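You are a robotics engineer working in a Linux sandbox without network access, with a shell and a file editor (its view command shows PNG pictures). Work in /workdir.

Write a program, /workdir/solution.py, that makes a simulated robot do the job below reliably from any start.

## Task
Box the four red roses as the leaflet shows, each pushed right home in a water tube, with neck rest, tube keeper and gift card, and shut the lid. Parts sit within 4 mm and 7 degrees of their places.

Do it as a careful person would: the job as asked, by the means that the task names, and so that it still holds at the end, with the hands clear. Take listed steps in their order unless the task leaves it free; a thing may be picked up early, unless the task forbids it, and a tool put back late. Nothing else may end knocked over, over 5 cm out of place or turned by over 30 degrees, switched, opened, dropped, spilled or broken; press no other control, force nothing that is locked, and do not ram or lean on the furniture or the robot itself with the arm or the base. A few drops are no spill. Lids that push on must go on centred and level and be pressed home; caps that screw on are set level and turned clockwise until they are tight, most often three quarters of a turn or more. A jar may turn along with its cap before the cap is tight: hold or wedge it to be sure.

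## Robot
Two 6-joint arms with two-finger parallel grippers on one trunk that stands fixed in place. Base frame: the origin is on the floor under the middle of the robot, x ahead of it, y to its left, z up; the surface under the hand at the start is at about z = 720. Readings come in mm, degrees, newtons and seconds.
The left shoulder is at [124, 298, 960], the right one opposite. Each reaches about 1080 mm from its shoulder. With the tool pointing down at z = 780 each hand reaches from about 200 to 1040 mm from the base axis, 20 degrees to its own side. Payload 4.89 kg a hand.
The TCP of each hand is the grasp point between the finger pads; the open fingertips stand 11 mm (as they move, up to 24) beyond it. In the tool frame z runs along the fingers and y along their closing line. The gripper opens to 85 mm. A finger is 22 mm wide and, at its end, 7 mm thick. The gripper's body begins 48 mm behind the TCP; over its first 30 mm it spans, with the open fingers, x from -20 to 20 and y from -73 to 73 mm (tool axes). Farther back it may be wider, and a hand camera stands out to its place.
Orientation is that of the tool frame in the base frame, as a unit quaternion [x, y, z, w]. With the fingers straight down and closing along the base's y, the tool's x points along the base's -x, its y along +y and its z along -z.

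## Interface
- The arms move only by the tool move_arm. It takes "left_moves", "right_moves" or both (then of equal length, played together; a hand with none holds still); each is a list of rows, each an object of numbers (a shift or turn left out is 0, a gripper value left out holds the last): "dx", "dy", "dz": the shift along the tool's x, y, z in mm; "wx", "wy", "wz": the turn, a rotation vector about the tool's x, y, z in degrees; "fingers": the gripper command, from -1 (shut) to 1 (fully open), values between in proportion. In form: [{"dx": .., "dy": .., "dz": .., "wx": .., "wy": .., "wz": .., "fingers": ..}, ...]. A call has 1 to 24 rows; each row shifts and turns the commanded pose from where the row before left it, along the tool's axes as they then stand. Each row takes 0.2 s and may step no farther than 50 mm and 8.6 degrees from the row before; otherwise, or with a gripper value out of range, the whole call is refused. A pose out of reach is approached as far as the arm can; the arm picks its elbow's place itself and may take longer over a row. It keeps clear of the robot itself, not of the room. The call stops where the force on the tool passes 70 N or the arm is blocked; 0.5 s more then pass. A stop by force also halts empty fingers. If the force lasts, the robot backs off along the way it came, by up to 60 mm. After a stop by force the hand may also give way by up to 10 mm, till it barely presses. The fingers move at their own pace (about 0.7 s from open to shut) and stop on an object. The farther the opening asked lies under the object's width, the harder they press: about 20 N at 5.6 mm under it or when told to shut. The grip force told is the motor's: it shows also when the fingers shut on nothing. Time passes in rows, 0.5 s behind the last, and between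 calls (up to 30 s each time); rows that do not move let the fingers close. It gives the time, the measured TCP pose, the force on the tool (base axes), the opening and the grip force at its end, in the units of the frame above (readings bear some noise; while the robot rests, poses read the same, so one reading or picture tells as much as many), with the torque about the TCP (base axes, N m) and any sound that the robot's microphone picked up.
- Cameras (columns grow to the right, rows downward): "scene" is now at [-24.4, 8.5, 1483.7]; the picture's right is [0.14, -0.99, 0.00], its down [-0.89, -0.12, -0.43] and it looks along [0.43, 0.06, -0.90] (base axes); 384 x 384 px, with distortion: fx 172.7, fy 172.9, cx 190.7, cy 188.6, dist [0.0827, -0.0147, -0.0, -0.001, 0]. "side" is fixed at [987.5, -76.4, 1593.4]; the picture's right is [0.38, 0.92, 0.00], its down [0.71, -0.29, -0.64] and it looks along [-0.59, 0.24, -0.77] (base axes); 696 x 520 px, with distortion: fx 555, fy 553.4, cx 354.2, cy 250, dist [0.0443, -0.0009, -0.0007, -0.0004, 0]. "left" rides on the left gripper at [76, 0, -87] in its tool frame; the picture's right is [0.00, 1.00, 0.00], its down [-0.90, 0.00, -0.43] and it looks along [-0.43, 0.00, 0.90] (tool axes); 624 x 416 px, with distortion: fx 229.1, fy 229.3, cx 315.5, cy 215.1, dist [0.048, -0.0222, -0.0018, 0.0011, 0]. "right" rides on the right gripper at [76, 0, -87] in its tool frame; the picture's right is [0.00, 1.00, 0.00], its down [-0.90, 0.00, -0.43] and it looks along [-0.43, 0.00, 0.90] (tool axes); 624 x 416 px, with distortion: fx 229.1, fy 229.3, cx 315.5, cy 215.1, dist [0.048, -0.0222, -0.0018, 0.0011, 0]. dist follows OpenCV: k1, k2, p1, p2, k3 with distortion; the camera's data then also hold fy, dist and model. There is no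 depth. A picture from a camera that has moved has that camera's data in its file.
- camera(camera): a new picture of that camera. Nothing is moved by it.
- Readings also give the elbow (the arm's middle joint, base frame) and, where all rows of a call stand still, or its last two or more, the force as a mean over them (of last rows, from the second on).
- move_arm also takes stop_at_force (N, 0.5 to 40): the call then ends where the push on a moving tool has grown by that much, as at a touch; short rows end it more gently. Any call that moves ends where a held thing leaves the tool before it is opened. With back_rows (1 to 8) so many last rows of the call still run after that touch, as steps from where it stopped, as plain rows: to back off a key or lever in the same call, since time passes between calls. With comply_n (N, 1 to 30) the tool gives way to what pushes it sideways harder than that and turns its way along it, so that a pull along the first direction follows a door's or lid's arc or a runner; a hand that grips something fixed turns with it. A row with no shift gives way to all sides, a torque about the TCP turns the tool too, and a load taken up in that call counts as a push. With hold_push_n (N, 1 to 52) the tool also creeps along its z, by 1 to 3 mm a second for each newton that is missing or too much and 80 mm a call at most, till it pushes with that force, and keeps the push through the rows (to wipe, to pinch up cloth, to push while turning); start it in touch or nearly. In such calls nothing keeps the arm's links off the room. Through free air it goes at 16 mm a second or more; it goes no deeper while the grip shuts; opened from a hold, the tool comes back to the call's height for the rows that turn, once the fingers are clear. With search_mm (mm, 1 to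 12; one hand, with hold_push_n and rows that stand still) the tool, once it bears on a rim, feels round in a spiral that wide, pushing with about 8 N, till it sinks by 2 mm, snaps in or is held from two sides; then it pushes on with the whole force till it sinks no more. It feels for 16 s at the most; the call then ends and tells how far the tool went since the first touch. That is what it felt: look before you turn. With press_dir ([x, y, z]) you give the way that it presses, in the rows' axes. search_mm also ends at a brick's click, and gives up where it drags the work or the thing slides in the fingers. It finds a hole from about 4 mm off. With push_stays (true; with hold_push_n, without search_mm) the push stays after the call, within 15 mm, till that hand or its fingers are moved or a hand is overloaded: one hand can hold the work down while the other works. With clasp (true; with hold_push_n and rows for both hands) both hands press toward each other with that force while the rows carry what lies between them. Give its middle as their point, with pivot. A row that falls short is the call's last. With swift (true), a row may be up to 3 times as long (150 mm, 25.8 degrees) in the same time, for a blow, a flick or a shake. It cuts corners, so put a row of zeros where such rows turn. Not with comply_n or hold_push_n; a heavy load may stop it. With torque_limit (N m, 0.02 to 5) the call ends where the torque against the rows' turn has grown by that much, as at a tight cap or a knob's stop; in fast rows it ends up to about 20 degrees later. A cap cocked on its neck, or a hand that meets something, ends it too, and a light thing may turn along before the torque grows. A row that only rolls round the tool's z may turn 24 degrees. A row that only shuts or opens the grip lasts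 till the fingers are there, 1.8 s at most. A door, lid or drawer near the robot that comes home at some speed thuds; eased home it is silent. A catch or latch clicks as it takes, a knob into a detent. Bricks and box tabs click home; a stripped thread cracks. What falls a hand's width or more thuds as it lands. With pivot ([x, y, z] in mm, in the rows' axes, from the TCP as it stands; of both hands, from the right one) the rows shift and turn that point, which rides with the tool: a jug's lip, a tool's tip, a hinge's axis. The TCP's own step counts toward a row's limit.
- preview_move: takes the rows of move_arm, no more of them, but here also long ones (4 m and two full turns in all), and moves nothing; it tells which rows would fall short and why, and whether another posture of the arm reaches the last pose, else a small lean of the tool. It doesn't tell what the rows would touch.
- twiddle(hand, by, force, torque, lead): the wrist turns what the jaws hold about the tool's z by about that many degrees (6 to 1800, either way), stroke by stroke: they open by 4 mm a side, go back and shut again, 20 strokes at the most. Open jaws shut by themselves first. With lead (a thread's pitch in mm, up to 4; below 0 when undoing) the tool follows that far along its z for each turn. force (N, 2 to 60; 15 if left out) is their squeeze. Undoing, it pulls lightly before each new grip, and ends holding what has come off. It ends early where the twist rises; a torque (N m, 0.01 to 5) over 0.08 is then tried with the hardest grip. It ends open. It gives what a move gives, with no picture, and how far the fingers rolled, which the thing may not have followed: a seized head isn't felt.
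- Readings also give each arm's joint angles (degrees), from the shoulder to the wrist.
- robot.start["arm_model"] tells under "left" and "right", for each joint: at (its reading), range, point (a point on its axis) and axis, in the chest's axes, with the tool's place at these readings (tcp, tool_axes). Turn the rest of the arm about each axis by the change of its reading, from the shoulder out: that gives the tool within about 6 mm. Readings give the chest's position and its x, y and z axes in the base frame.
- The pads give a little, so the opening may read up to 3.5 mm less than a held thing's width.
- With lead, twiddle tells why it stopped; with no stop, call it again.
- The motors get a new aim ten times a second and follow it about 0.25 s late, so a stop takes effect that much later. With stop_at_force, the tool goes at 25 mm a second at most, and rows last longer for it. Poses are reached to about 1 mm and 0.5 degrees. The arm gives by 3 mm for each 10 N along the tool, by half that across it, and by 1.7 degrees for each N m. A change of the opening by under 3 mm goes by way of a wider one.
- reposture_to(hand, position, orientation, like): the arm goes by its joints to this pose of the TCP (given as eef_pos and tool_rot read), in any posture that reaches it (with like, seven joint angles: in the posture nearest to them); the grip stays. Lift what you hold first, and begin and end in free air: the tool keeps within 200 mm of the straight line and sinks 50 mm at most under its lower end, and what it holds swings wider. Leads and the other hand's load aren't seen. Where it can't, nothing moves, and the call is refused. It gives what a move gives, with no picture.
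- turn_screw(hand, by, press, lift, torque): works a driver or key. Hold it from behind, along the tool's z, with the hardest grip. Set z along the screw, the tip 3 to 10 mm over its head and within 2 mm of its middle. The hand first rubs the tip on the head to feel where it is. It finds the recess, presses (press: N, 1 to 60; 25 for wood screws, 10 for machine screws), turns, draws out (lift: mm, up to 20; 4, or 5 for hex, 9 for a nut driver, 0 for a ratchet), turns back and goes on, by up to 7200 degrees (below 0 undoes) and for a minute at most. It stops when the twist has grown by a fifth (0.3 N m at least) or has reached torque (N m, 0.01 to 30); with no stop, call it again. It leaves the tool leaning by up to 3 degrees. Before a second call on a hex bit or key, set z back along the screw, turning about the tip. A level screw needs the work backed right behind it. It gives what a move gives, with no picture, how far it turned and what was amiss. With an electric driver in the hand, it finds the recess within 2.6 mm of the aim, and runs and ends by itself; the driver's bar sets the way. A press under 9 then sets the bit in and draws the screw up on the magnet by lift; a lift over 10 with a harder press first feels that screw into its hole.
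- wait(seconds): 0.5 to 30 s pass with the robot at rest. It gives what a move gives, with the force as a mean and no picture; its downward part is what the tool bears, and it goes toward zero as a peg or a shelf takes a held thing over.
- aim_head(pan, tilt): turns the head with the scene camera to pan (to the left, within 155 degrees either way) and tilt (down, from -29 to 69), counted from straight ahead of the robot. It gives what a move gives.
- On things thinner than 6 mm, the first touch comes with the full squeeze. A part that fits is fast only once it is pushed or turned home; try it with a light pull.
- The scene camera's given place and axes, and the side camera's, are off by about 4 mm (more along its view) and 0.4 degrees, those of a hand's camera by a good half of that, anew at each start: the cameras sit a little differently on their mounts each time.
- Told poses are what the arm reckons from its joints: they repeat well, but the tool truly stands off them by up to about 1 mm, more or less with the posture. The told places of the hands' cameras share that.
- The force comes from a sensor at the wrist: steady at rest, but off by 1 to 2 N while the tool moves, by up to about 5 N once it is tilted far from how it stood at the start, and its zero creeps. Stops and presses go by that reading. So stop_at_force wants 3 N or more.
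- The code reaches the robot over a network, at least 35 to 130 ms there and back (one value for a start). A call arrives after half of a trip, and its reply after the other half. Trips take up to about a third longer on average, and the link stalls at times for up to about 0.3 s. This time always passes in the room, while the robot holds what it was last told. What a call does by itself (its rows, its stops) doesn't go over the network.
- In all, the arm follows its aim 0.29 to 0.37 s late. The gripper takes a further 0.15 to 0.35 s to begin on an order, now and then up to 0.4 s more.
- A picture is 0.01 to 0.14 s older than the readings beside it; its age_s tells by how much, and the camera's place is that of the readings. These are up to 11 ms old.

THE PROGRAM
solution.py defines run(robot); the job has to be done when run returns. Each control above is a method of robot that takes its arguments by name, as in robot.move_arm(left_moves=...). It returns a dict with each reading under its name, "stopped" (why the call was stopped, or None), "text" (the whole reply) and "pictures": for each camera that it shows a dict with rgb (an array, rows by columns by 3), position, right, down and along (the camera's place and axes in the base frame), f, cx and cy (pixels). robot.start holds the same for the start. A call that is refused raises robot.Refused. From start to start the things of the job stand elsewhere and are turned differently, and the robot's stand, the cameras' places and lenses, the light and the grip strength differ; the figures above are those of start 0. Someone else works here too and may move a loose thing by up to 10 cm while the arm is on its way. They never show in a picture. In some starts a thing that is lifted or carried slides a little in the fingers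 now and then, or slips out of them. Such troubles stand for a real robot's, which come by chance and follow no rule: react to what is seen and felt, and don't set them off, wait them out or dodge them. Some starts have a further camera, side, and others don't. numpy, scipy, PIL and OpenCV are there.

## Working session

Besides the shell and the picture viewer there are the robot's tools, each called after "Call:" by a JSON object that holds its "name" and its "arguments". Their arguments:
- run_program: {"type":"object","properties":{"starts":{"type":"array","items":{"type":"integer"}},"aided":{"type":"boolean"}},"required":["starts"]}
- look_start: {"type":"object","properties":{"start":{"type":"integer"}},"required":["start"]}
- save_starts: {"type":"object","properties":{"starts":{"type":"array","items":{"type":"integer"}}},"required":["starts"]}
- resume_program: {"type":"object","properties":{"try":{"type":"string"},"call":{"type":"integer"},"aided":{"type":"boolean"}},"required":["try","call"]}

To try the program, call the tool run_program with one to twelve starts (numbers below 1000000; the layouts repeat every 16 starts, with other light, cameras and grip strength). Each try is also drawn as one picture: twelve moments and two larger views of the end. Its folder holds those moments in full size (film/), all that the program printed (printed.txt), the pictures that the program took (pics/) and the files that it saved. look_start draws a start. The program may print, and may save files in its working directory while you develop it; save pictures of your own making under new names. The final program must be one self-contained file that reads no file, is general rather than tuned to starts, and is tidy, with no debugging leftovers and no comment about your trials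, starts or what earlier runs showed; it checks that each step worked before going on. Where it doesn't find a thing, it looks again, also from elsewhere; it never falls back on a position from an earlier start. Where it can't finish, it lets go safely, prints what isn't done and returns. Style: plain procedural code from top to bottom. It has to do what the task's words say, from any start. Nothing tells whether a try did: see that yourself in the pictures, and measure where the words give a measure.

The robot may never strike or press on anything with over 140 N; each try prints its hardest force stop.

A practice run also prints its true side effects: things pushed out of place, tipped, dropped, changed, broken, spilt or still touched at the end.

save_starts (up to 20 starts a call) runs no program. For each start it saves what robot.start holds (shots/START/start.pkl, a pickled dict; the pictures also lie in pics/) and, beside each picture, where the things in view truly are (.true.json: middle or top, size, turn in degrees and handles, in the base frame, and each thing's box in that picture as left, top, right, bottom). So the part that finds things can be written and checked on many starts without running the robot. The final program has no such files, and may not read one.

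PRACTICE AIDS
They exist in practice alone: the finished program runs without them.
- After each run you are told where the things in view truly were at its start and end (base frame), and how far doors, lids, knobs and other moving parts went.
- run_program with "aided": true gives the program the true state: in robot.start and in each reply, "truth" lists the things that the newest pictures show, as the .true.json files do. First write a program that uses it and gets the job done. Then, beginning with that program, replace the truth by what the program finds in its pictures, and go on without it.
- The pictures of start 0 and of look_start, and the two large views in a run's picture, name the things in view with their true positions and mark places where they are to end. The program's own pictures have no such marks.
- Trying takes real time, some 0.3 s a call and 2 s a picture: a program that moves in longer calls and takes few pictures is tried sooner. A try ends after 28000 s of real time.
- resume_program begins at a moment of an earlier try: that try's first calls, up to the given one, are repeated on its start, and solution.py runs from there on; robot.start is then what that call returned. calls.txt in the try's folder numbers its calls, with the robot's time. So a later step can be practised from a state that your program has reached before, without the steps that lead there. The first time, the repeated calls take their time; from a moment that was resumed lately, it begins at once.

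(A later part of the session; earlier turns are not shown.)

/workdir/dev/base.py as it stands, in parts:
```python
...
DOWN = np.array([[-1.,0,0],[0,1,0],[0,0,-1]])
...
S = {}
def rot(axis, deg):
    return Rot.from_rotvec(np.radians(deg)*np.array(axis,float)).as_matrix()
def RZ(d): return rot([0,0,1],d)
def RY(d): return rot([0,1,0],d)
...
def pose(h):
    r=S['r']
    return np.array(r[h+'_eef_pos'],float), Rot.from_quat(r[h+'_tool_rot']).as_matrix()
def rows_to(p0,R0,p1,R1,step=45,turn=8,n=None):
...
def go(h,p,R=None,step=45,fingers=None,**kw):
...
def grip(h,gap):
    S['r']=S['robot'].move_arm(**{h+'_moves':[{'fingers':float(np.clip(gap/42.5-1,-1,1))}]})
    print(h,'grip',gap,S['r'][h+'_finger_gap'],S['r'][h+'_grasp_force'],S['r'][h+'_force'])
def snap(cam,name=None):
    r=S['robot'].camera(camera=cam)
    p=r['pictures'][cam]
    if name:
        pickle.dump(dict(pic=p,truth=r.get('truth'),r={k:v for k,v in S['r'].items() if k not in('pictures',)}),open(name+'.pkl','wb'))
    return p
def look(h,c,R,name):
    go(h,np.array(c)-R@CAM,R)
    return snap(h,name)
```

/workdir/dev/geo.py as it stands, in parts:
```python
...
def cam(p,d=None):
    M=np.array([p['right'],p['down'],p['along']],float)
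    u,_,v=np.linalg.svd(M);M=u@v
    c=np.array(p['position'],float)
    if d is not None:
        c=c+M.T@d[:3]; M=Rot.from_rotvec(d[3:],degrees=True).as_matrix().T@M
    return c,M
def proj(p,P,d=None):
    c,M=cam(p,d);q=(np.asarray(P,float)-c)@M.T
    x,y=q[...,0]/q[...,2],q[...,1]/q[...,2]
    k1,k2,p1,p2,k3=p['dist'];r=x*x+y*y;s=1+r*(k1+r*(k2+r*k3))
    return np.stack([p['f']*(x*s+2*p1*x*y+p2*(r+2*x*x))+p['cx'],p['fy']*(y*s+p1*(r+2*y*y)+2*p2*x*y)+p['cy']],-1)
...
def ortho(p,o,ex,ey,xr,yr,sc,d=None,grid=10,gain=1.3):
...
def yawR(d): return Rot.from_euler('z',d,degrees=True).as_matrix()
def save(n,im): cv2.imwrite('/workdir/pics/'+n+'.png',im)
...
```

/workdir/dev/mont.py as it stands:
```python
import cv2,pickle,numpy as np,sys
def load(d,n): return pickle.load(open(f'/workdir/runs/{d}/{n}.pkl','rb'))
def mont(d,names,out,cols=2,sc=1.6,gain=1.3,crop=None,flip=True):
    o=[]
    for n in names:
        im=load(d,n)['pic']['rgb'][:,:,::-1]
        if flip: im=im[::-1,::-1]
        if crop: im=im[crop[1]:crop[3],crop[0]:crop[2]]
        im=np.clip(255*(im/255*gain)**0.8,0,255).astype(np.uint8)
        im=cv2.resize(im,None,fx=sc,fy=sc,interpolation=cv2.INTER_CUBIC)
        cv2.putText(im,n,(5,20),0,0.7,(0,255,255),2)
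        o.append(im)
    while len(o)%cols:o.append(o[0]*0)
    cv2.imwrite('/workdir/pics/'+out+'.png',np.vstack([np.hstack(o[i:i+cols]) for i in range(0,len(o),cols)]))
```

View /workdir/pics/m1.png

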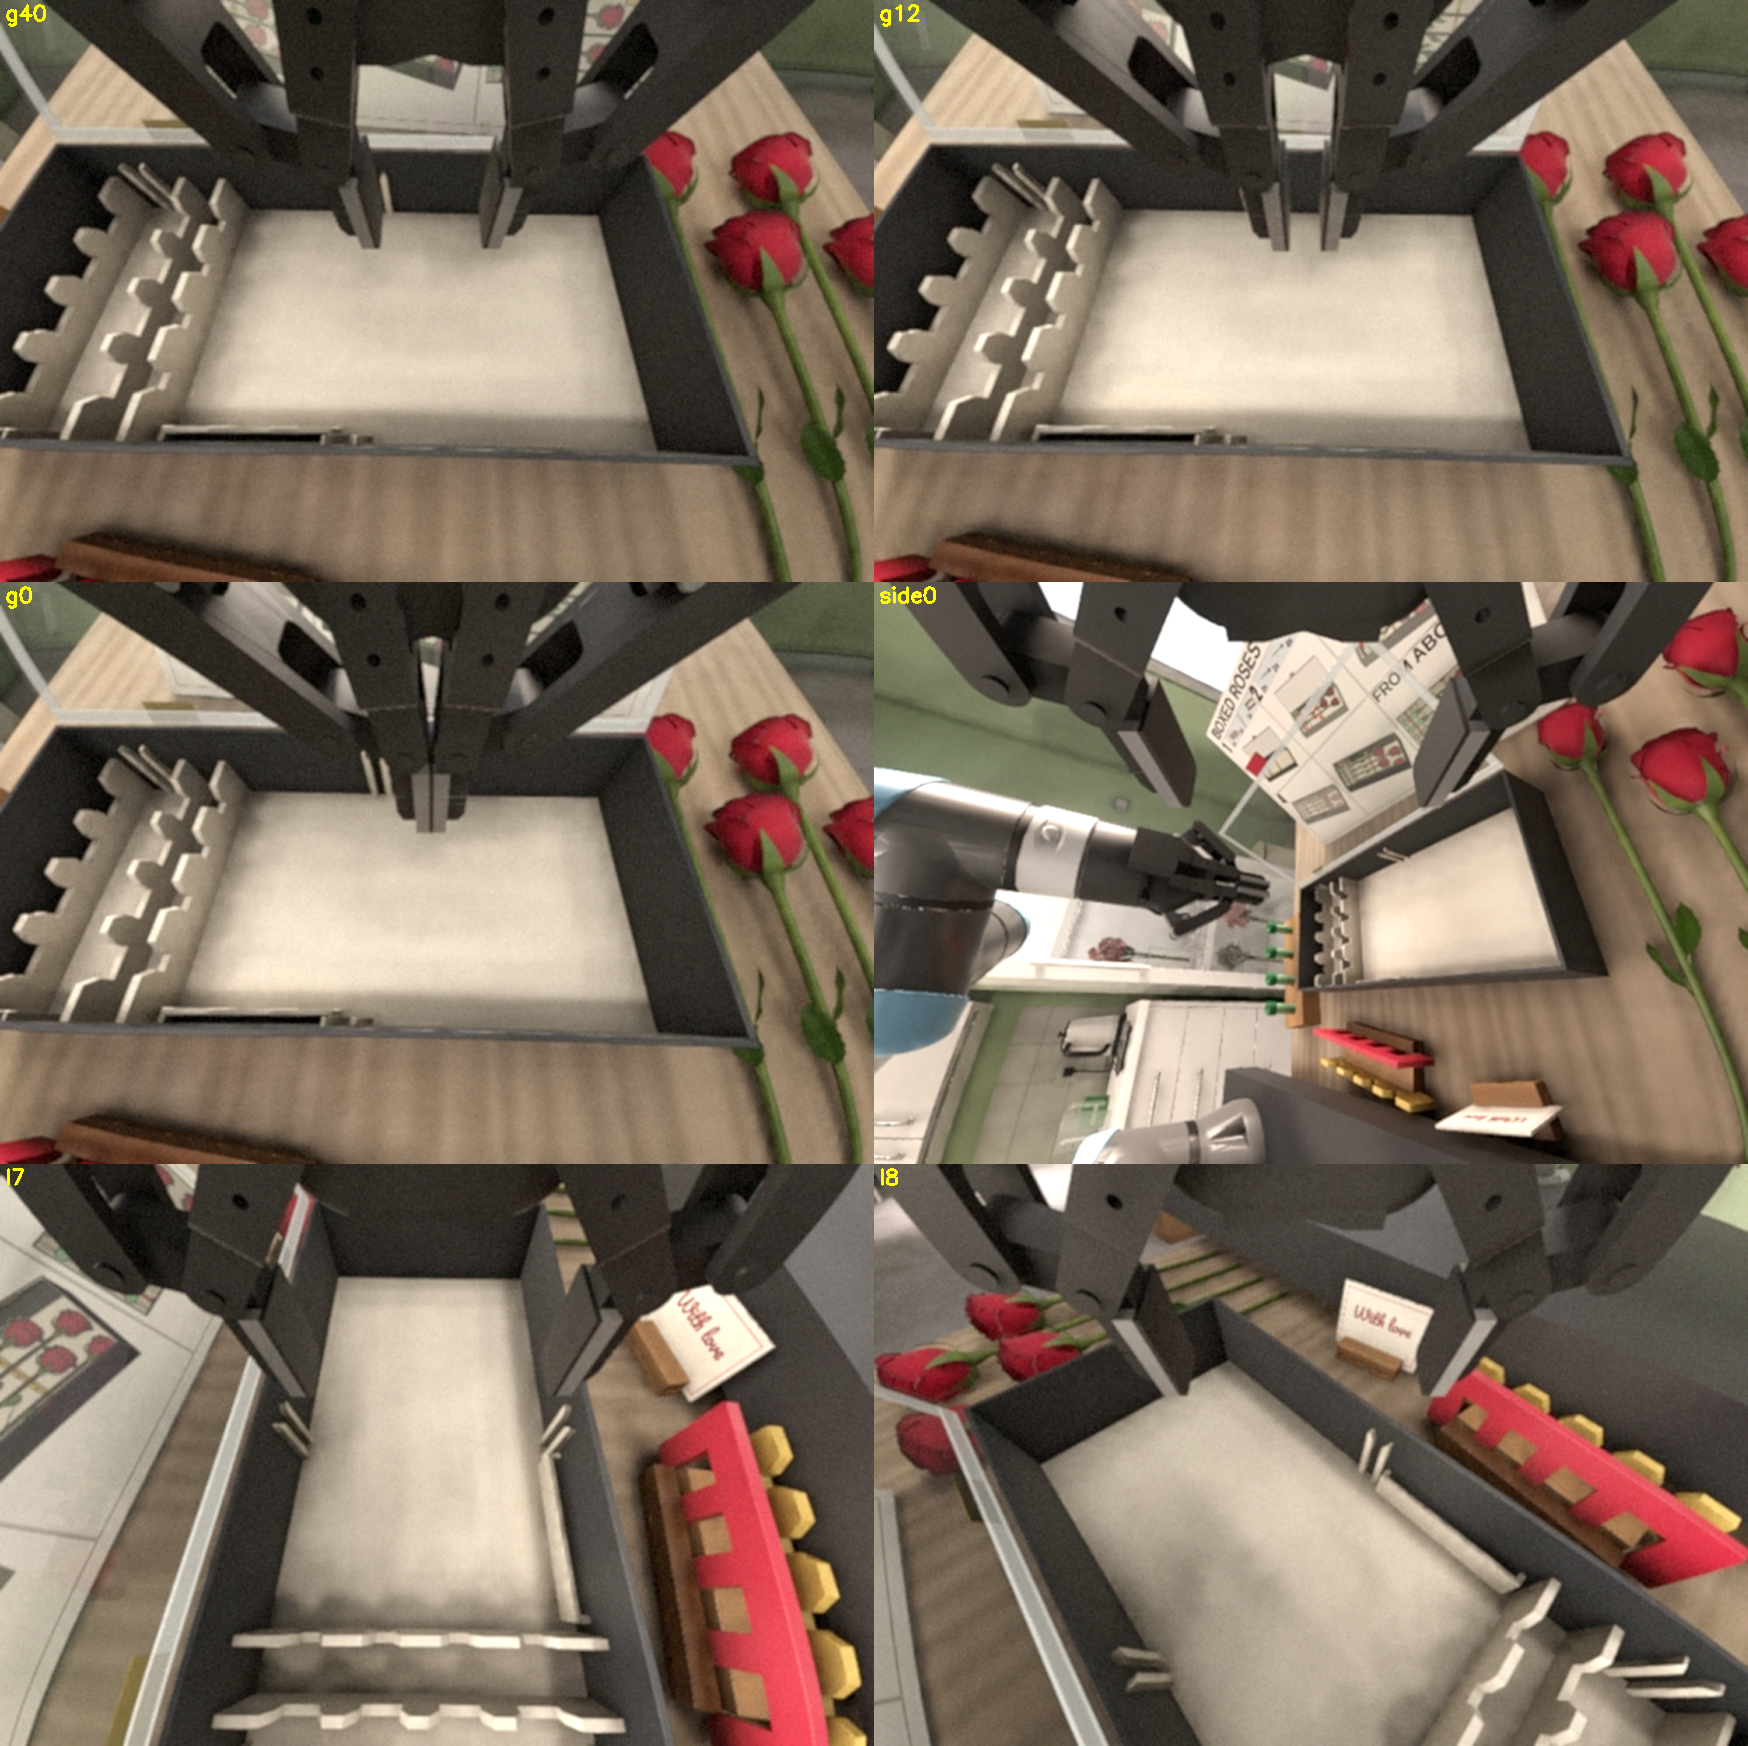

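```bash
cd /workdir/dev; cat > fit1.py <<'E'
from geo import *
from scipy.ndimage import map_coordinates
def blocked(V,P):
    r=V['r'];h=V['h'];t=np.array(r[h+'_eef_pos']);R=Rot.from_quat(r[h+'_tool_rot']).as_matrix();g=r[h+'_finger_gap']
    q=(P-t)@R;c=np.array([76,0,-87.]);out=np.zeros(len(P),bool)
    tip=27-13*(g/85)**2
    for x in (15,0,-15):
        s=(x-c[0])/(q[:,0]-c[0]+1e-9);y=np.abs(s*q[:,1]);z=c[2]+s*(q[:,2]-c[2])
        out|=(s>0)&(s<1)&(((z<tip)&(y>g/2-4)&(y<g/2+17+np.maximum(0,tip-22-z)))|((z<-42)&(y<60)))
    return out
def views(d,names,h):
    o=[]
    for n in names:
        V=load(d,n);V['h']=h;V['n']=n
        V['g']=cv2.GaussianBlur(((V['pic']['rgb']/255.)**GAM).mean(2),(0,0),0.5);o.append(V)
    return o
GAM=1.0
def boxmodel(dims,c):
    Li,Wi,zf,Lo,Wo,H=dims
    E=[]
    def add(a,b,n,kind):
        k=int(np.linalg.norm(np.subtract(a,b))/4)
        E.append((np.linspace(a,b,k),np.tile(np.subtract(b,a)/np.linalg.norm(np.subtract(a,b)),(k,1)),np.tile(n,(k,1)),np.full(k,kind)))
    add([-85,Wi,zf],[0,Wi,zf],[0,-1,0],0);add([30,Wi,zf],[175,Wi,zf],[0,-1,0],0)
    add([30,-Wi,zf],[175,-Wi,zf],[0,1,0],0);add([Li,-76,zf],[Li,76,zf],[-1,0,0],0)
    if c[1]>-81: add([-178,-Wo,H],[178,-Wo,H],[0,-1,0],1)
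    elif c[1]<-90: add([30,-Wi,H],[150,-Wi,H],[0,1,0],2)
    if c[0]<180: add([Lo,-78,H],[Lo,78,H],[1,0,0],1)
    if c[0]>-180: add([-Lo,-78,H],[-Lo,78,H],[-1,0,0],1)
    return [np.concatenate(x) for x in zip(*E)]
def meas(V,d,o,R,dims,rad):
    c,M=cam(V['pic'],d);cl=(c-o)@R
    P,T,N,K=boxmodel(dims,cl)
    s=(64-P[:,2])/(cl[2]-P[:,2]);X=P+(cl-P)*s[:,None]
    ok=(K>0)|((np.abs(X[:,0])<178)&(np.abs(X[:,1])<79))
    W=P@R.T+o;q=(W-c)@M.T
    ok&=~blocked(V,W)&(q[:,2]>30)&(np.hypot(q[:,0],q[:,1])<1.6*q[:,2])
    uv=proj(V['pic'],W,d);t=proj(V['pic'],W+T@R.T,d)-uv;n=np.c_[-t[:,1],t[:,0]];n/=np.linalg.norm(n,axis=1)[:,None]
    n*=np.sign(((proj(V['pic'],W+N@R.T,d)-uv)*n).sum(1))[:,None]
    ok&=(uv[:,0]>8)&(uv[:,0]<615)&(uv[:,1]>8)&(uv[:,1]<407)
    ss=np.arange(-rad-1,rad+1.01,.25)
    pr=map_coordinates(V['g'],[uv[:,1,None]+n[:,1,None]*ss,uv[:,0,None]+n[:,0,None]*ss],order=3,mode='nearest')
    gr=pr[:,8:]-pr[:,:-8];k=gr.argmax(1);i=np.arange(len(k));ok&=(k>0)&(k<gr.shape[1]-1)&(gr[i,k]>0.02)
    k=np.clip(k,1,gr.shape[1]-2);a,b,e=gr[i,k-1],gr[i,k],gr[i,k+1]
    off=ss[k+4]+.25*.5*(a-e)/np.minimum(a-2*b+e,-1e-9)
    return ok,uv+n*off[:,None],n,cl,K
if __name__=='__main__':
  for GAM in (1.0,2.2):
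    VS=views('005_start0',['l%d'%i for i in range(11)],'left')+views('005_start0',['r%d'%i for i in range(4)],'right')
    x=np.r_[368,111,-91,np.zeros(12),180,81,3,183,84,64,0]
    def un(x,V): return x[3:9] if V['h']=='left' else x[9:15],np.r_[x[:2],720],yawR(x[2]),x[15:21]
    for rad in (7,4,3):
        ms=[meas(V,*un(x,V),rad) for V in VS]
        def res(x,sep=False):
            o_=[]
            for V,(ok,m,n,cl,K) in zip(VS,ms):
                d,o,R,dims=un(x,V);P=boxmodel(dims,cl)[0]
                o_.append((((proj(V['pic'],P@R.T+o,d)-m)*n).sum(1)-x[21])[ok])
            return o_ if sep else np.r_[np.concatenate(o_),(x[20]-64)*100]
        x=least_squares(res,x,loss='soft_l1',f_scale=.3).x
    print(GAM,np.round(x,2))
    print([(V['n'],len(r),round(float(np.median(np.abs(r))),2)) for V,r in zip(VS,res(x,True))])
    np.save('x5_%d.npy'%GAM,x)
E
python3 fit1.py
```

```text
1.0 [ 3.6743e+02  1.1000e+02 -9.1090e+01  6.8000e-01  1.2300e+00 -7.8000e-01
  6.0000e-02 -1.6000e-01  7.0000e-02  1.9800e+00 -2.5900e+00 -2.9500e+00
  7.0000e-02 -4.3000e-01  1.1000e-01  1.7783e+02  8.0300e+01  3.5100e+00
  1.8101e+02  8.3780e+01  6.4000e+01  5.9000e-01]
[('l0', 160, 0.25), ('l1', 160, 0.15), ('l2', 202, 0.22), ('l3', 95, 0.38), ('l4', 67, 0.23), ('l5', 203, 0.13), ('l6', 75, 0.18), ('l7', 130, 0.18), ('l8', 165, 0.21), ('l9', 160, 0.18), ('l10', 196, 0.25), ('r0', 188, 0.18), ('r1', 70, 0.51), ('r2', 170, 0.3), ('r3', 109, 0.41)]
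2.2 [ 3.6733e+02  1.1063e+02 -9.1090e+01  4.8000e-01  1.0700e+00 -8.0000e-01
  0.0000e+00 -1.1000e-01  6.0000e-02  1.4500e+00 -2.3400e+00 -3.1000e+00
  5.0000e-02 -3.3000e-01  2.4000e-01  1.7839e+02  8.0380e+01  3.1500e+00
  1.8161e+02  8.3550e+01  6.4000e+01  3.7000e-01]
[('l0', 119, 0.13), ('l1', 102, 0.13), ('l2', 132, 0.18), ('l3', 76, 0.34), ('l4', 32, 0.13), ('l5', 181, 0.12), ('l6', 60, 0.14), ('l7', 123, 0.13), ('l8', 143, 0.16), ('l9', 132, 0.17), ('l10', 125, 0.13), ('r0', 179, 0.19), ('r1', 65, 0.32), ('r2', 103, 0.29), ('r3', 87, 0.38)]
```

```bash
cd /workdir/dev; cat > o1.py <<'E'
from geo import *
x=np.load('x5_2.npy');d=x[3:9];o=np.r_[x[:2],720];R=yawR(x[2]);U,Vv,Z=R.T
def O(n,org,ex,ey,xr,yr,sc,run='005_start0',**k):
    return ortho(load(run,n)['pic'],o+R@np.array(org),ex,ey,xr,yr,sc,x[3:9] if n[0]!='r' else x[9:15],**k)
E
python3 -c "
from o1 import *
a=[O(n,[0,0,z],U,Vv,(-195,-60),(-95,95),5) for n,z in [('l1',38),('l4',38),('l6',38)]]
save('m1',np.hstack(a))
"
```

```text
(no output)
```

View /workdir/pics/m1.png

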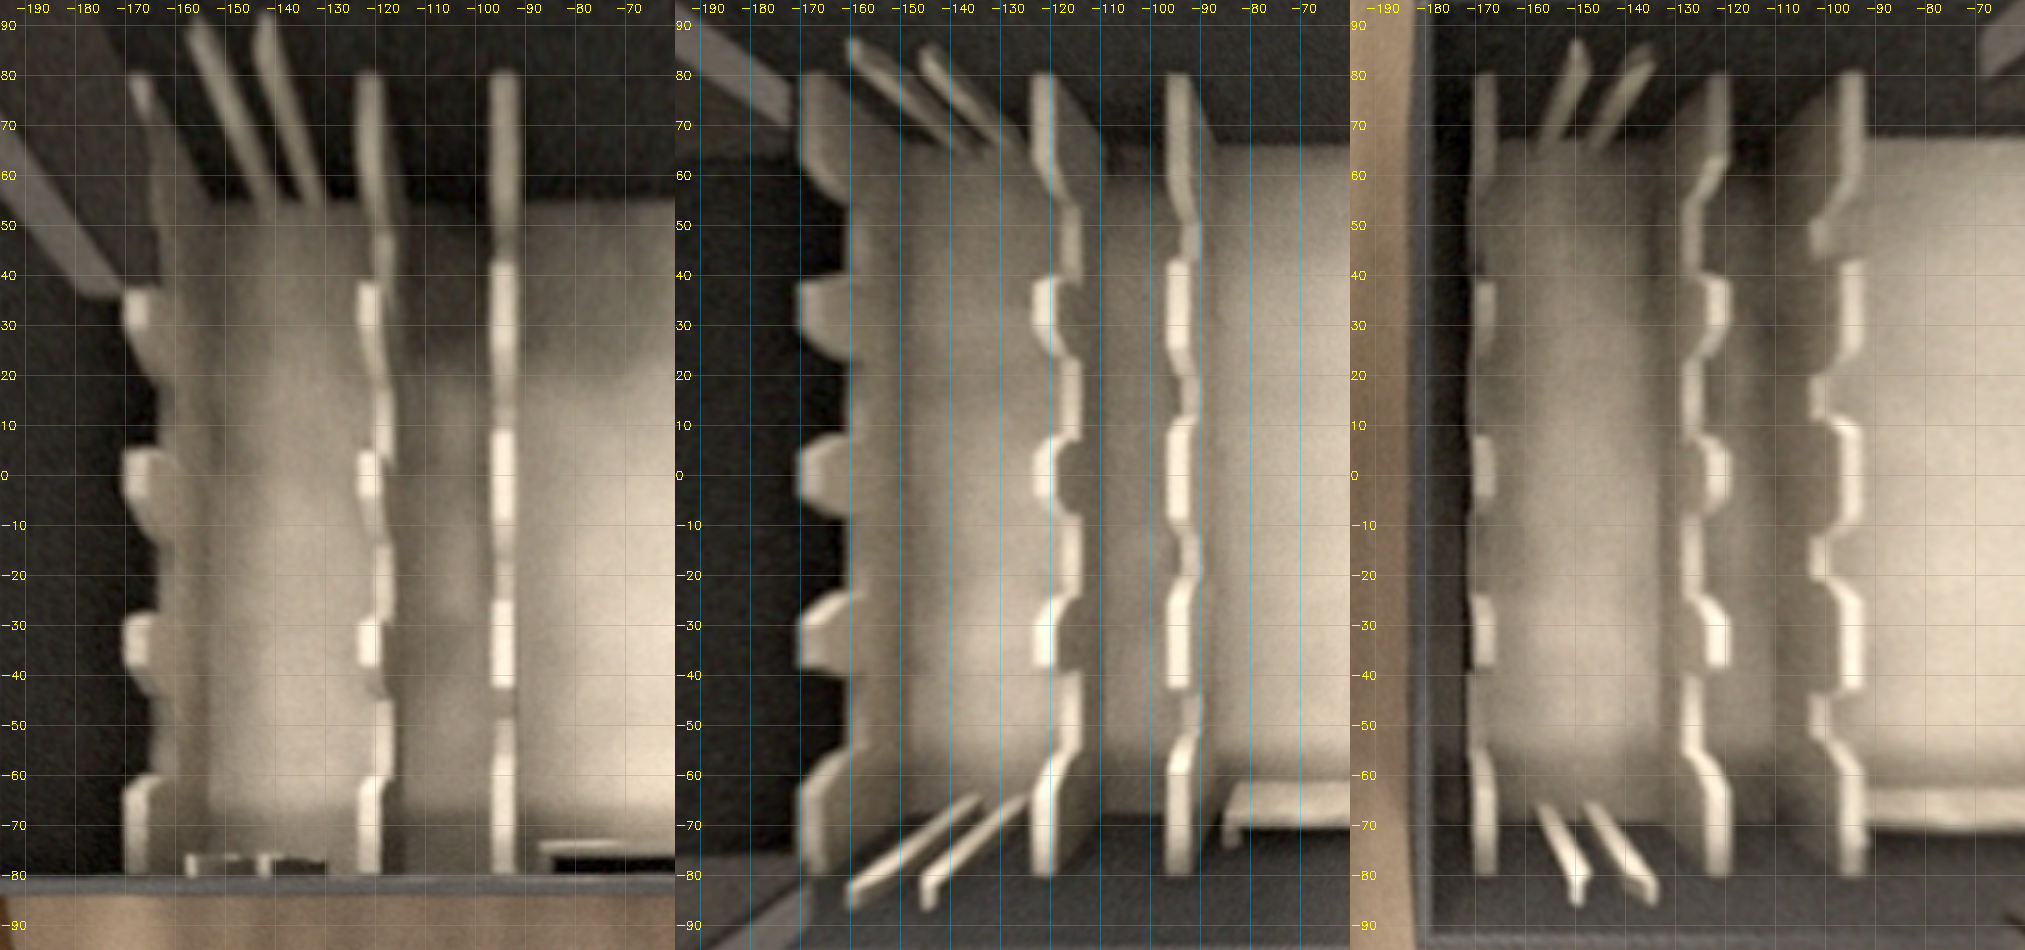

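```bash
cd /workdir/dev; python3 -c "
from o1 import *
a=[O('l3',[u,0,0],Vv,Z,(-95,95),(0,60),5) for u in (-166,-119,-92.5)]
b=[O('l8',[0,-77,0],-U,Z,(-40,150),(0,60),5),O('l2',[0,77,0],U,Z,(-170,20),(0,60),5),O('l2',[0,77,0],U,Z,(-90,100),(0,60),5)]
c=[O('l10',[0,0,25],U,Vv,(-120,70),(-100,-60),5),O('l9',[0,0,25],U,Vv,(-120,70),(-100,-60),5)]
r2=yawR(-99);
e=[ortho(load('005_start0','l8')['pic'],np.array([222,177,720])+3*r2[:,1],r2[:,0],Z,(-95,95),(0,70),5,d),ortho(load('004_start0','a4')['pic'],np.array([187,182,720])+3*r2[:,1],r2[:,0],Z,(-95,95),(0,70),5,d)]
save('m1',np.vstack([np.hstack([np.vstack(a),np.vstack(b)]),np.hstack(c),np.hstack(e)]))
"
```

```text
(no output)
```

View /workdir/pics/m1.png

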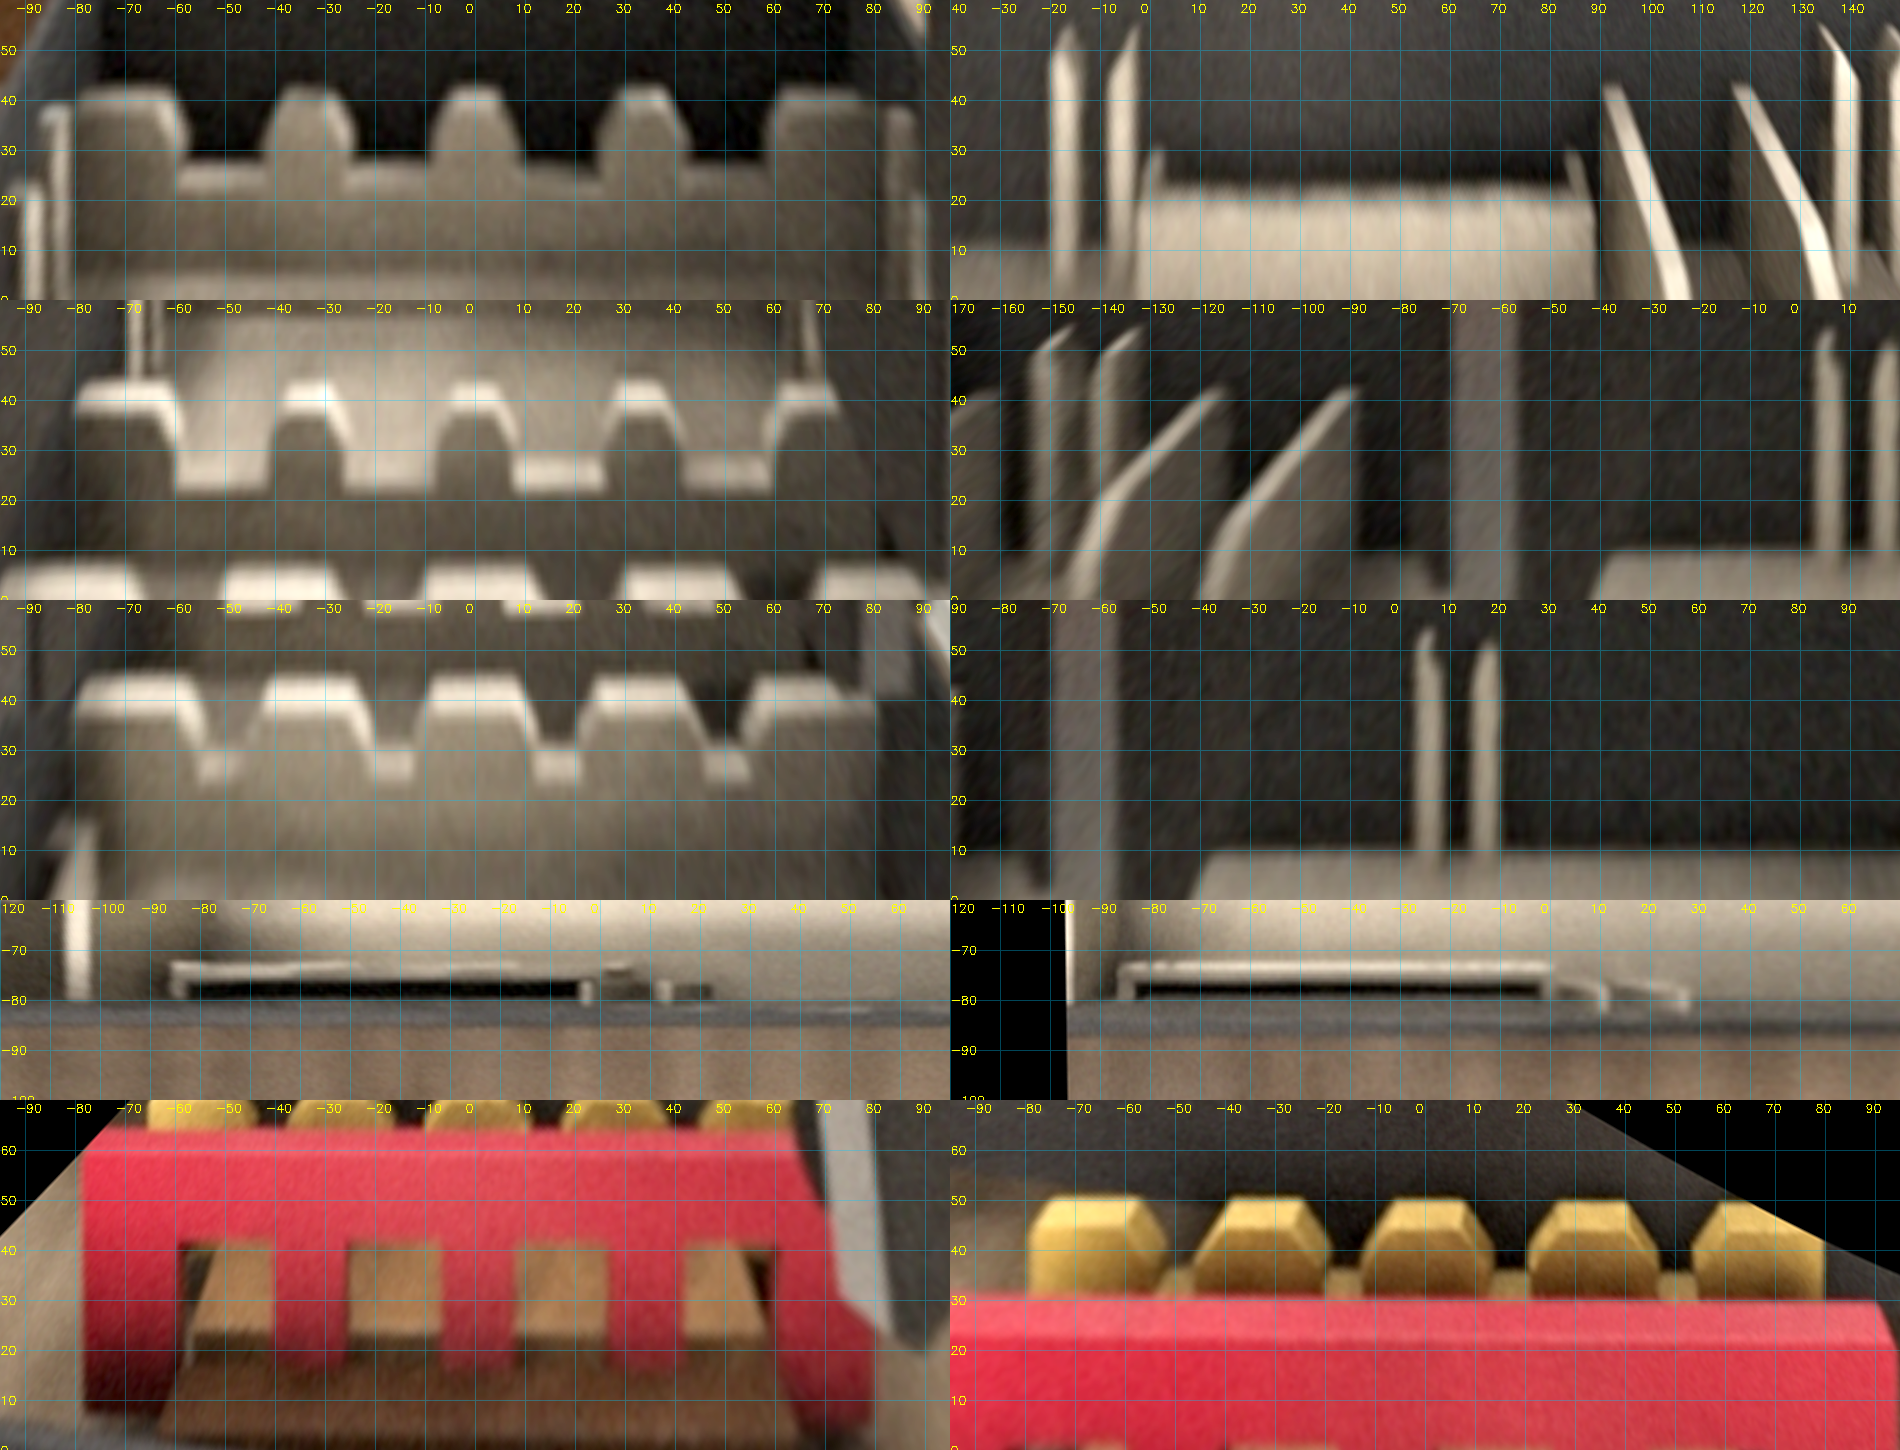

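```bash
cd /workdir
cat >> dev/base.py <<'E'
def show(h,tag=''):
    r=S['r'];p,R=pose(h)
    print(tag,np.round(p,1),r[h+'_force'],r.get(h+'_mean force'),r[h+'_moment'],r[h+'_finger_gap'],r[h+'_grasp_force'],r['stopped'],[l for l in r['text'].split('\n') if 'sound' in l or 'hear' in l])
def fine(h,p,R,n=3):
    for i in range(n):
        q,Q=pose(h)
        e=np.linalg.norm(q-p),np.degrees(Rot.from_matrix(Q.T@R).magnitude())
        print('  fine',np.round(q-p,2),round(e[1],2))
        if e[0]<0.3 and e[1]<0.2:break
        S['r']=S['robot'].move_arm(**{h+'_moves':rows_to(q,Q,np.array(p),R)+[{}]})
def wait(t=0.5):
    S['r']=S['robot'].wait(seconds=t)
def step(h,d,n=1,**kw):
    p,R=pose(h)
    S['r']=S['robot'].move_arm(**{h+'_moves':rows_to(p,R,p+np.array(d),R,n=n)},**kw)
def truth(cam,*names):
    r=S['robot'].camera(camera=cam)
    for t in r['truth']:
        if any(n in t['name'] for n in names): print('   T',t['name'],t['centre'],t.get('yaw'),t.get('tilt'),t.get('now'))
def aim(c,target,roll=0):
    """tool pose with camera at c looking at target"""
    a=np.array(target,float)-c;a/=np.linalg.norm(a)
    y=np.cross([0,0,1.],a);y/=np.linalg.norm(y)
    if roll:y=rot(a,roll)@y
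    x=np.cross(y,a)
    return np.c_[x,y,a]@RY(25.47)
E
cat > dev/e1.py <<'E'
def run(robot):
    S['robot']=robot;S['r']=robot.start
    go('left',[450,560,1050]);go('right',[400,-300,1000])
    go('right',[230,-290,780],fingers=16/42.5-1)
    fine('right',[230,-290,755],DOWN)
    step('right',[0,0,-20],10,stop_at_force=4);show('right','touch')
    go('right',[260,-250,830])
    G=np.array([0,0,20.])
    R=RY(30)@DOWN
    g=np.array([165.5+110,-200,730.2])
    go('right',g-R@G+[0,0,60],R);snap('right','p0')
    fine('right',g-R@G+[0,0,8],R);snap('right','p1')
    step('right',[0,0,-8],4,stop_at_force=4);show('right','down')
    grip('right',0);wait();show('right','grip');snap('right','p2')
    go('right',g-R@G+[0,0,150],R,step=15);wait();show('right','up');snap('right','p3')
    wait(5);snap('right','p4');truth('side','rose')
    RV=RZ(50)@RY(-90)@R
    go('right',np.array([330,0,960])-RV@G,RV);wait();show('right','vert');snap('right','p5');truth('side','rose')
    m=np.array([310,363,805.])
    top=m+[0,0,110+15]
    go('right',top+[0,0,20]-RV@G,RV)
    fine('right',top-RV@G,RV);snap('right','p6');truth('side','red rose','tube')
    c=np.array([430,470,900.])
    RL=aim(c,m)
    print(RL)
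    go('left',[480,560,1000],RZ(-138)@DOWN)
    look('left',c,RL,'q0')
E
cat dev/base.py dev/e1.py > solution.py
```

```text
(no output)
```

Call:
{"name": "run_program", "arguments": {"starts": [0], "aided": true}}

```text
start 0: the program ran to its end; ended at 47 s after 37 calls; force stops 0; side effects: rb rose is still touched; picture: runs/006_start0/film.png
truly, at the start (base frame, mm): long rose box middle [368.0, 111.0, 752.0], turned -91.0 degrees; neck rest middle [187.0, 182.0, 745.0], turned -99.0 degrees; tube keeper middle [222.0, 177.0, 753.0], turned -99.0 degrees; gift card middle [182.0, 23.0, 753.0], turned -81.0 degrees; water tube middle [264.0, 358.0, 766.0], turned -83.0 degrees; water tube middle [310.0, 363.0, 766.0], turned -83.0 degrees; water tube middle [356.0, 368.0, 766.0], turned -83.0 degrees; water tube middle [401.0, 373.0, 766.0], turned -83.0 degrees; long red rose middle [332.0, -114.0, 733.0], turned 0.0 degrees; short red rose middle [297.0, -157.0, 734.0], turned 0.0 degrees; long red rose middle [332.0, -200.0, 733.0], turned 0.0 degrees; short red rose middle [297.0, -243.0, 734.0], turned 0.0 degrees; rose box leaflet middle [638.0, 80.0, 853.0], turned -95.0 degrees; rose box lid middle [486.0, 109.0, 863.0], turned to 112.0 degrees (shut 0.0, open 112.0); tube rack middle [333.0, 366.0, 738.0], turned -83.0 degrees
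truly, at the end (base frame, mm): long rose box middle [368.0, 111.0, 752.0], turned -91.0 degrees; neck rest middle [187.0, 182.0, 745.0], turned -99.0 degrees; tube keeper middle [222.0, 177.0, 753.0], turned -99.0 degrees; gift card middle [182.0, 23.0, 753.0], turned -81.0 degrees; water tube middle [264.0, 358.0, 766.0], turned -83.0 degrees; water tube middle [310.0, 363.0, 766.0], turned -83.0 degrees; water tube middle [356.0, 368.0, 766.0], turned -83.0 degrees; water tube middle [401.0, 373.0, 766.0], turned -83.0 degrees; long red rose middle [332.0, -114.0, 733.0], turned 0.0 degrees; short red rose middle [297.0, -157.0, 734.0], turned 0.0 degrees; long red rose middle [318.0, 280.0, 1010.0], turned 20.0 degrees; short red rose middle [297.0, -243.0, 734.0], turned 0.0 degrees; tube rack middle [333.0, 366.0, 738.0], turned -83.0 degrees; rose box lid middle [486.0, 109.0, 863.0], turned to 112.0 degrees (shut 0.0, open 112.0); slotted block middle [205.0, 180.0, 729.0], turned -99.0 degrees; card holder middle [185.0, 23.0, 728.0], turned -81.0 degrees
truly, parts that move: rose box lid turns from 0 (shut) to 112 (open) degrees: 112 at the start, 112 to 112 on the way, 112 at the end
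 2.6] None [0.06, -0.14, 0.0] 16.8 1.9 None []
right grip 0 14.5 19.6 [-0.2, -0.6, 1.3]
grip [ 285.8 -200.5  747.8] [-0.3, -0.4, 1.5] [-0.41, -0.41, 1.35] [0.06, -0.15, 0.01] 14.5 19.3 None []
right go [ 285.5 -200.   897.5] err [ 0.1 -0.7 -0.6] 0.66 None [-0.2, -0.5, -0.2] [12.9, -2.5, 0.0, 128.3, 96.4, 83.1, 11.5] 23.8
up [ 285.4 -200.7  896.7] [-0.2, -0.5, 0.1] [-0.31, -0.42, 0.13] [0.07, -0.03, -0.03] 14.5 19.1 None []
   T long rose box [368.0, 111.0, 752.0] -91.0 0 None
   T long red rose [332.0, -114.0, 733.0] 0.0 86 None
   T short red rose [297.0, -157.0, 734.0] 0.0 85 None
   T long red rose [334.0, -208.0, 883.0] -87.0 86 None
   T short red rose [297.0, -243.0, 734.0] 0.0 85 None
   T rose box lid [486.0, 109.0, 863.0] None None 112.0
right go [318.9 -13.3 970. ] err [-0.5  0.6 -0.1] 0.38 None [-1.0, -0.6, 0.5] [34.2, 10.0, 0.0, 152.8, 222.0, 76.2, -8.4] 34.0
vert [318.4 -12.7 969.8] [-1.2, -0.3, 0.1] [-1.17, -0.5, 0.13] [0.01, -0.06, 0.03] 14.5 19.1 None []
   T long rose box [368.0, 111.0, 752.0] -91.0 0 None
   T long red rose [332.0, -114.0, 733.0] 0.0 86 None
   T short red rose [297.0, -157.0, 734.0] 0.0 85 None
   T long red rose [333.0, -6.0, 1018.0] 20.0 4 None
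   T short red rose [297.0, -243.0, 734.0] 0.0 85 None
   T rose box lid [486.0, 109.0, 863.0] None None 112.0
   T rose box leaflet [638.0, 80.0, 853.0] -95.0 0 None
right go [298.9 349.7 960. ] err [  4.5 -76.8   1.2] 0.19 None [-0.7, -0.3, 0.9] [64.1, 34.4, 0.0, 108.8, 202.3, 102.1, 7.3] 37.5
  fine [  4.53 -76.83  21.2 ] 0.19
  fine [  4.53 -76.73  21.1 ] 0.29
  fine [  4.53 -76.73  21.2 ] 0.29
   T tube keeper [222.0, 177.0, 753.0] -99.0 0 None
   T water tube [264.0, 358.0, 766.0] -83.0 0 None
   T water tube [310.0, 363.0, 766.0] -83.0 0 None
   T water tube [356.0, 368.0, 766.0] -83.0 0 None
   T water tube [401.0, 373.0, 766.0] -83.0 0 None
   T long red rose [332.0, -114.0, 733.0] 0.0 86 None
   T short red rose [297.0, -157.0, 734.0] 0.0 85 None
   T long red rose [318.0, 280.0, 1010.0] 20.0 5 None
   T short red rose [297.0, -243.0, 734.0] 0.0 85 None
   T tube rack [333.0, 366.0, 738.0] -83.0 0 None
[[ 0.61912658  0.66552122 -0.41684984]
 [ 0.55205453 -0.74637893 -0.37169111]
 [-0.55849626  0.         -0.82950704]]
left go [ 480.  560. 1000.] err [ 0.   0.6 -0.2] 0.42 None [-0.1, -0.1, 0.6] [-36.0, -5.8, 0.0, 116.8, 110.9, 90.2, -173.9] 44.7
left go [346.7 395.7 870.3] err [-0.1 -0.3 -1.1] 0.25 None [1.2, 0.3, 0.5] [-29.6, -1.2, 0.0, 132.7, 98.3, 83.2, -170.0] 46.6
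```

```bash
cd /workdir; head -32 runs/006_start0/printed.txt | cut -c1-170; cd dev; python3 -c "
from mont import *
mont('006_start0',['p0','p2','p4','p5','p6','q0'],'m1',sc=1.3)
"
```

```text
left go [ 450.  560. 1050.] err [-0.2 -0.6  0. ] 0.28 None [0.5, -0.4, 0.3] [-38.7, -12.5, 0.0, 114.7, 102.3, 89.8, -38.6] 1.3
right go [ 400. -300. 1000.] err [-0.2  0.4 -0.7] 0.26 None [0.0, -0.1, 0.4] [-2.4, -19.1, 0.0, 127.0, 108.2, 89.9, -2.5] 3.2
right go [ 230. -290.  780.] err [38.3 -2.3 51.1] 0.47 None [0.3, -0.3, 0.1] [-1.8, -24.5, 0.0, 158.7, 134.0, 90.0, -1.9] 5.1
  fine [38.3 -2.3 76.1] 0.26
  fine [38.3 -2.3 76.2] 0.26
  fine [38.3 -2.3 76.2] 0.26
touch [ 268.2 -292.5  830.2] [-0.3, -0.2, 0.4] None [0.02, -0.04, 0.02] 15.8 0.0 None []
right go [ 260. -250.  830.] err [-0.4 -0.7  0.3] 0.23 None [0.3, -0.2, 0.1] [9.7, -19.0, 0.0, 156.5, 137.3, 90.2, 9.6] 11.4
right go [ 285.5 -200.   807.5] err [ 0.9  1.3 -0.2] 0.23 None [-0.7, -0.9, 0.9] [13.5, 9.0, 0.0, 134.1, 113.8, 83.3, 11.9] 12.9
  fine [ 0.9   1.3  51.78] 0.23
  fine [-0.2   0.    0.58] 0.46
  fine [-0.2   0.2  -0.22] 0.38
down [ 285.8 -200.4  748.2] [-0.7, 0.0, 2.6] None [0.06, -0.14, 0.0] 16.8 1.9 None []
right grip 0 14.5 19.6 [-0.2, -0.6, 1.3]
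grip [ 285.8 -200.5  747.8] [-0.3, -0.4, 1.5] [-0.41, -0.41, 1.35] [0.06, -0.15, 0.01] 14.5 19.3 None []
right go [ 285.5 -200.   897.5] err [ 0.1 -0.7 -0.6] 0.66 None [-0.2, -0.5, -0.2] [12.9, -2.5, 0.0, 128.3, 96.4, 83.1, 11.5] 23.8
up [ 285.4 -200.7  896.7] [-0.2, -0.5, 0.1] [-0.31, -0.42, 0.13] [0.07, -0.03, -0.03] 14.5 19.1 None []
   T long rose box [368.0, 111.0, 752.0] -91.0 0 None
   T long red rose [332.0, -114.0, 733.0] 0.0 86 None
   T short red rose [297.0, -157.0, 734.0] 0.0 85 None
   T long red rose [334.0, -208.0, 883.0] -87.0 86 None
   T short red rose [297.0, -243.0, 734.0] 0.0 85 None
   T rose box lid [486.0, 109.0, 863.0] None None 112.0
right go [318.9 -13.3 970. ] err [-0.5  0.6 -0.1] 0.38 None [-1.0, -0.6, 0.5] [34.2, 10.0, 0.0, 152.8, 222.0, 76.2, -8.4] 34.0
vert [318.4 -12.7 969.8] [-1.2, -0.3, 0.1] [-1.17, -0.5, 0.13] [0.01, -0.06, 0.03] 14.5 19.1 None []
   T long rose box [368.0, 111.0, 752.0] -91.0 0 None
   T long red rose [332.0, -114.0, 733.0] 0.0 86 None
   T short red rose [297.0, -157.0, 734.0] 0.0 85 None
   T long red rose [333.0, -6.0, 1018.0] 20.0 4 None
   T short red rose [297.0, -243.0, 734.0] 0.0 85 None
   T rose box lid [486.0, 109.0, 863.0] None None 112.0
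   T rose box leaflet [638.0, 80.0, 853.0] -95.0 0 None
```

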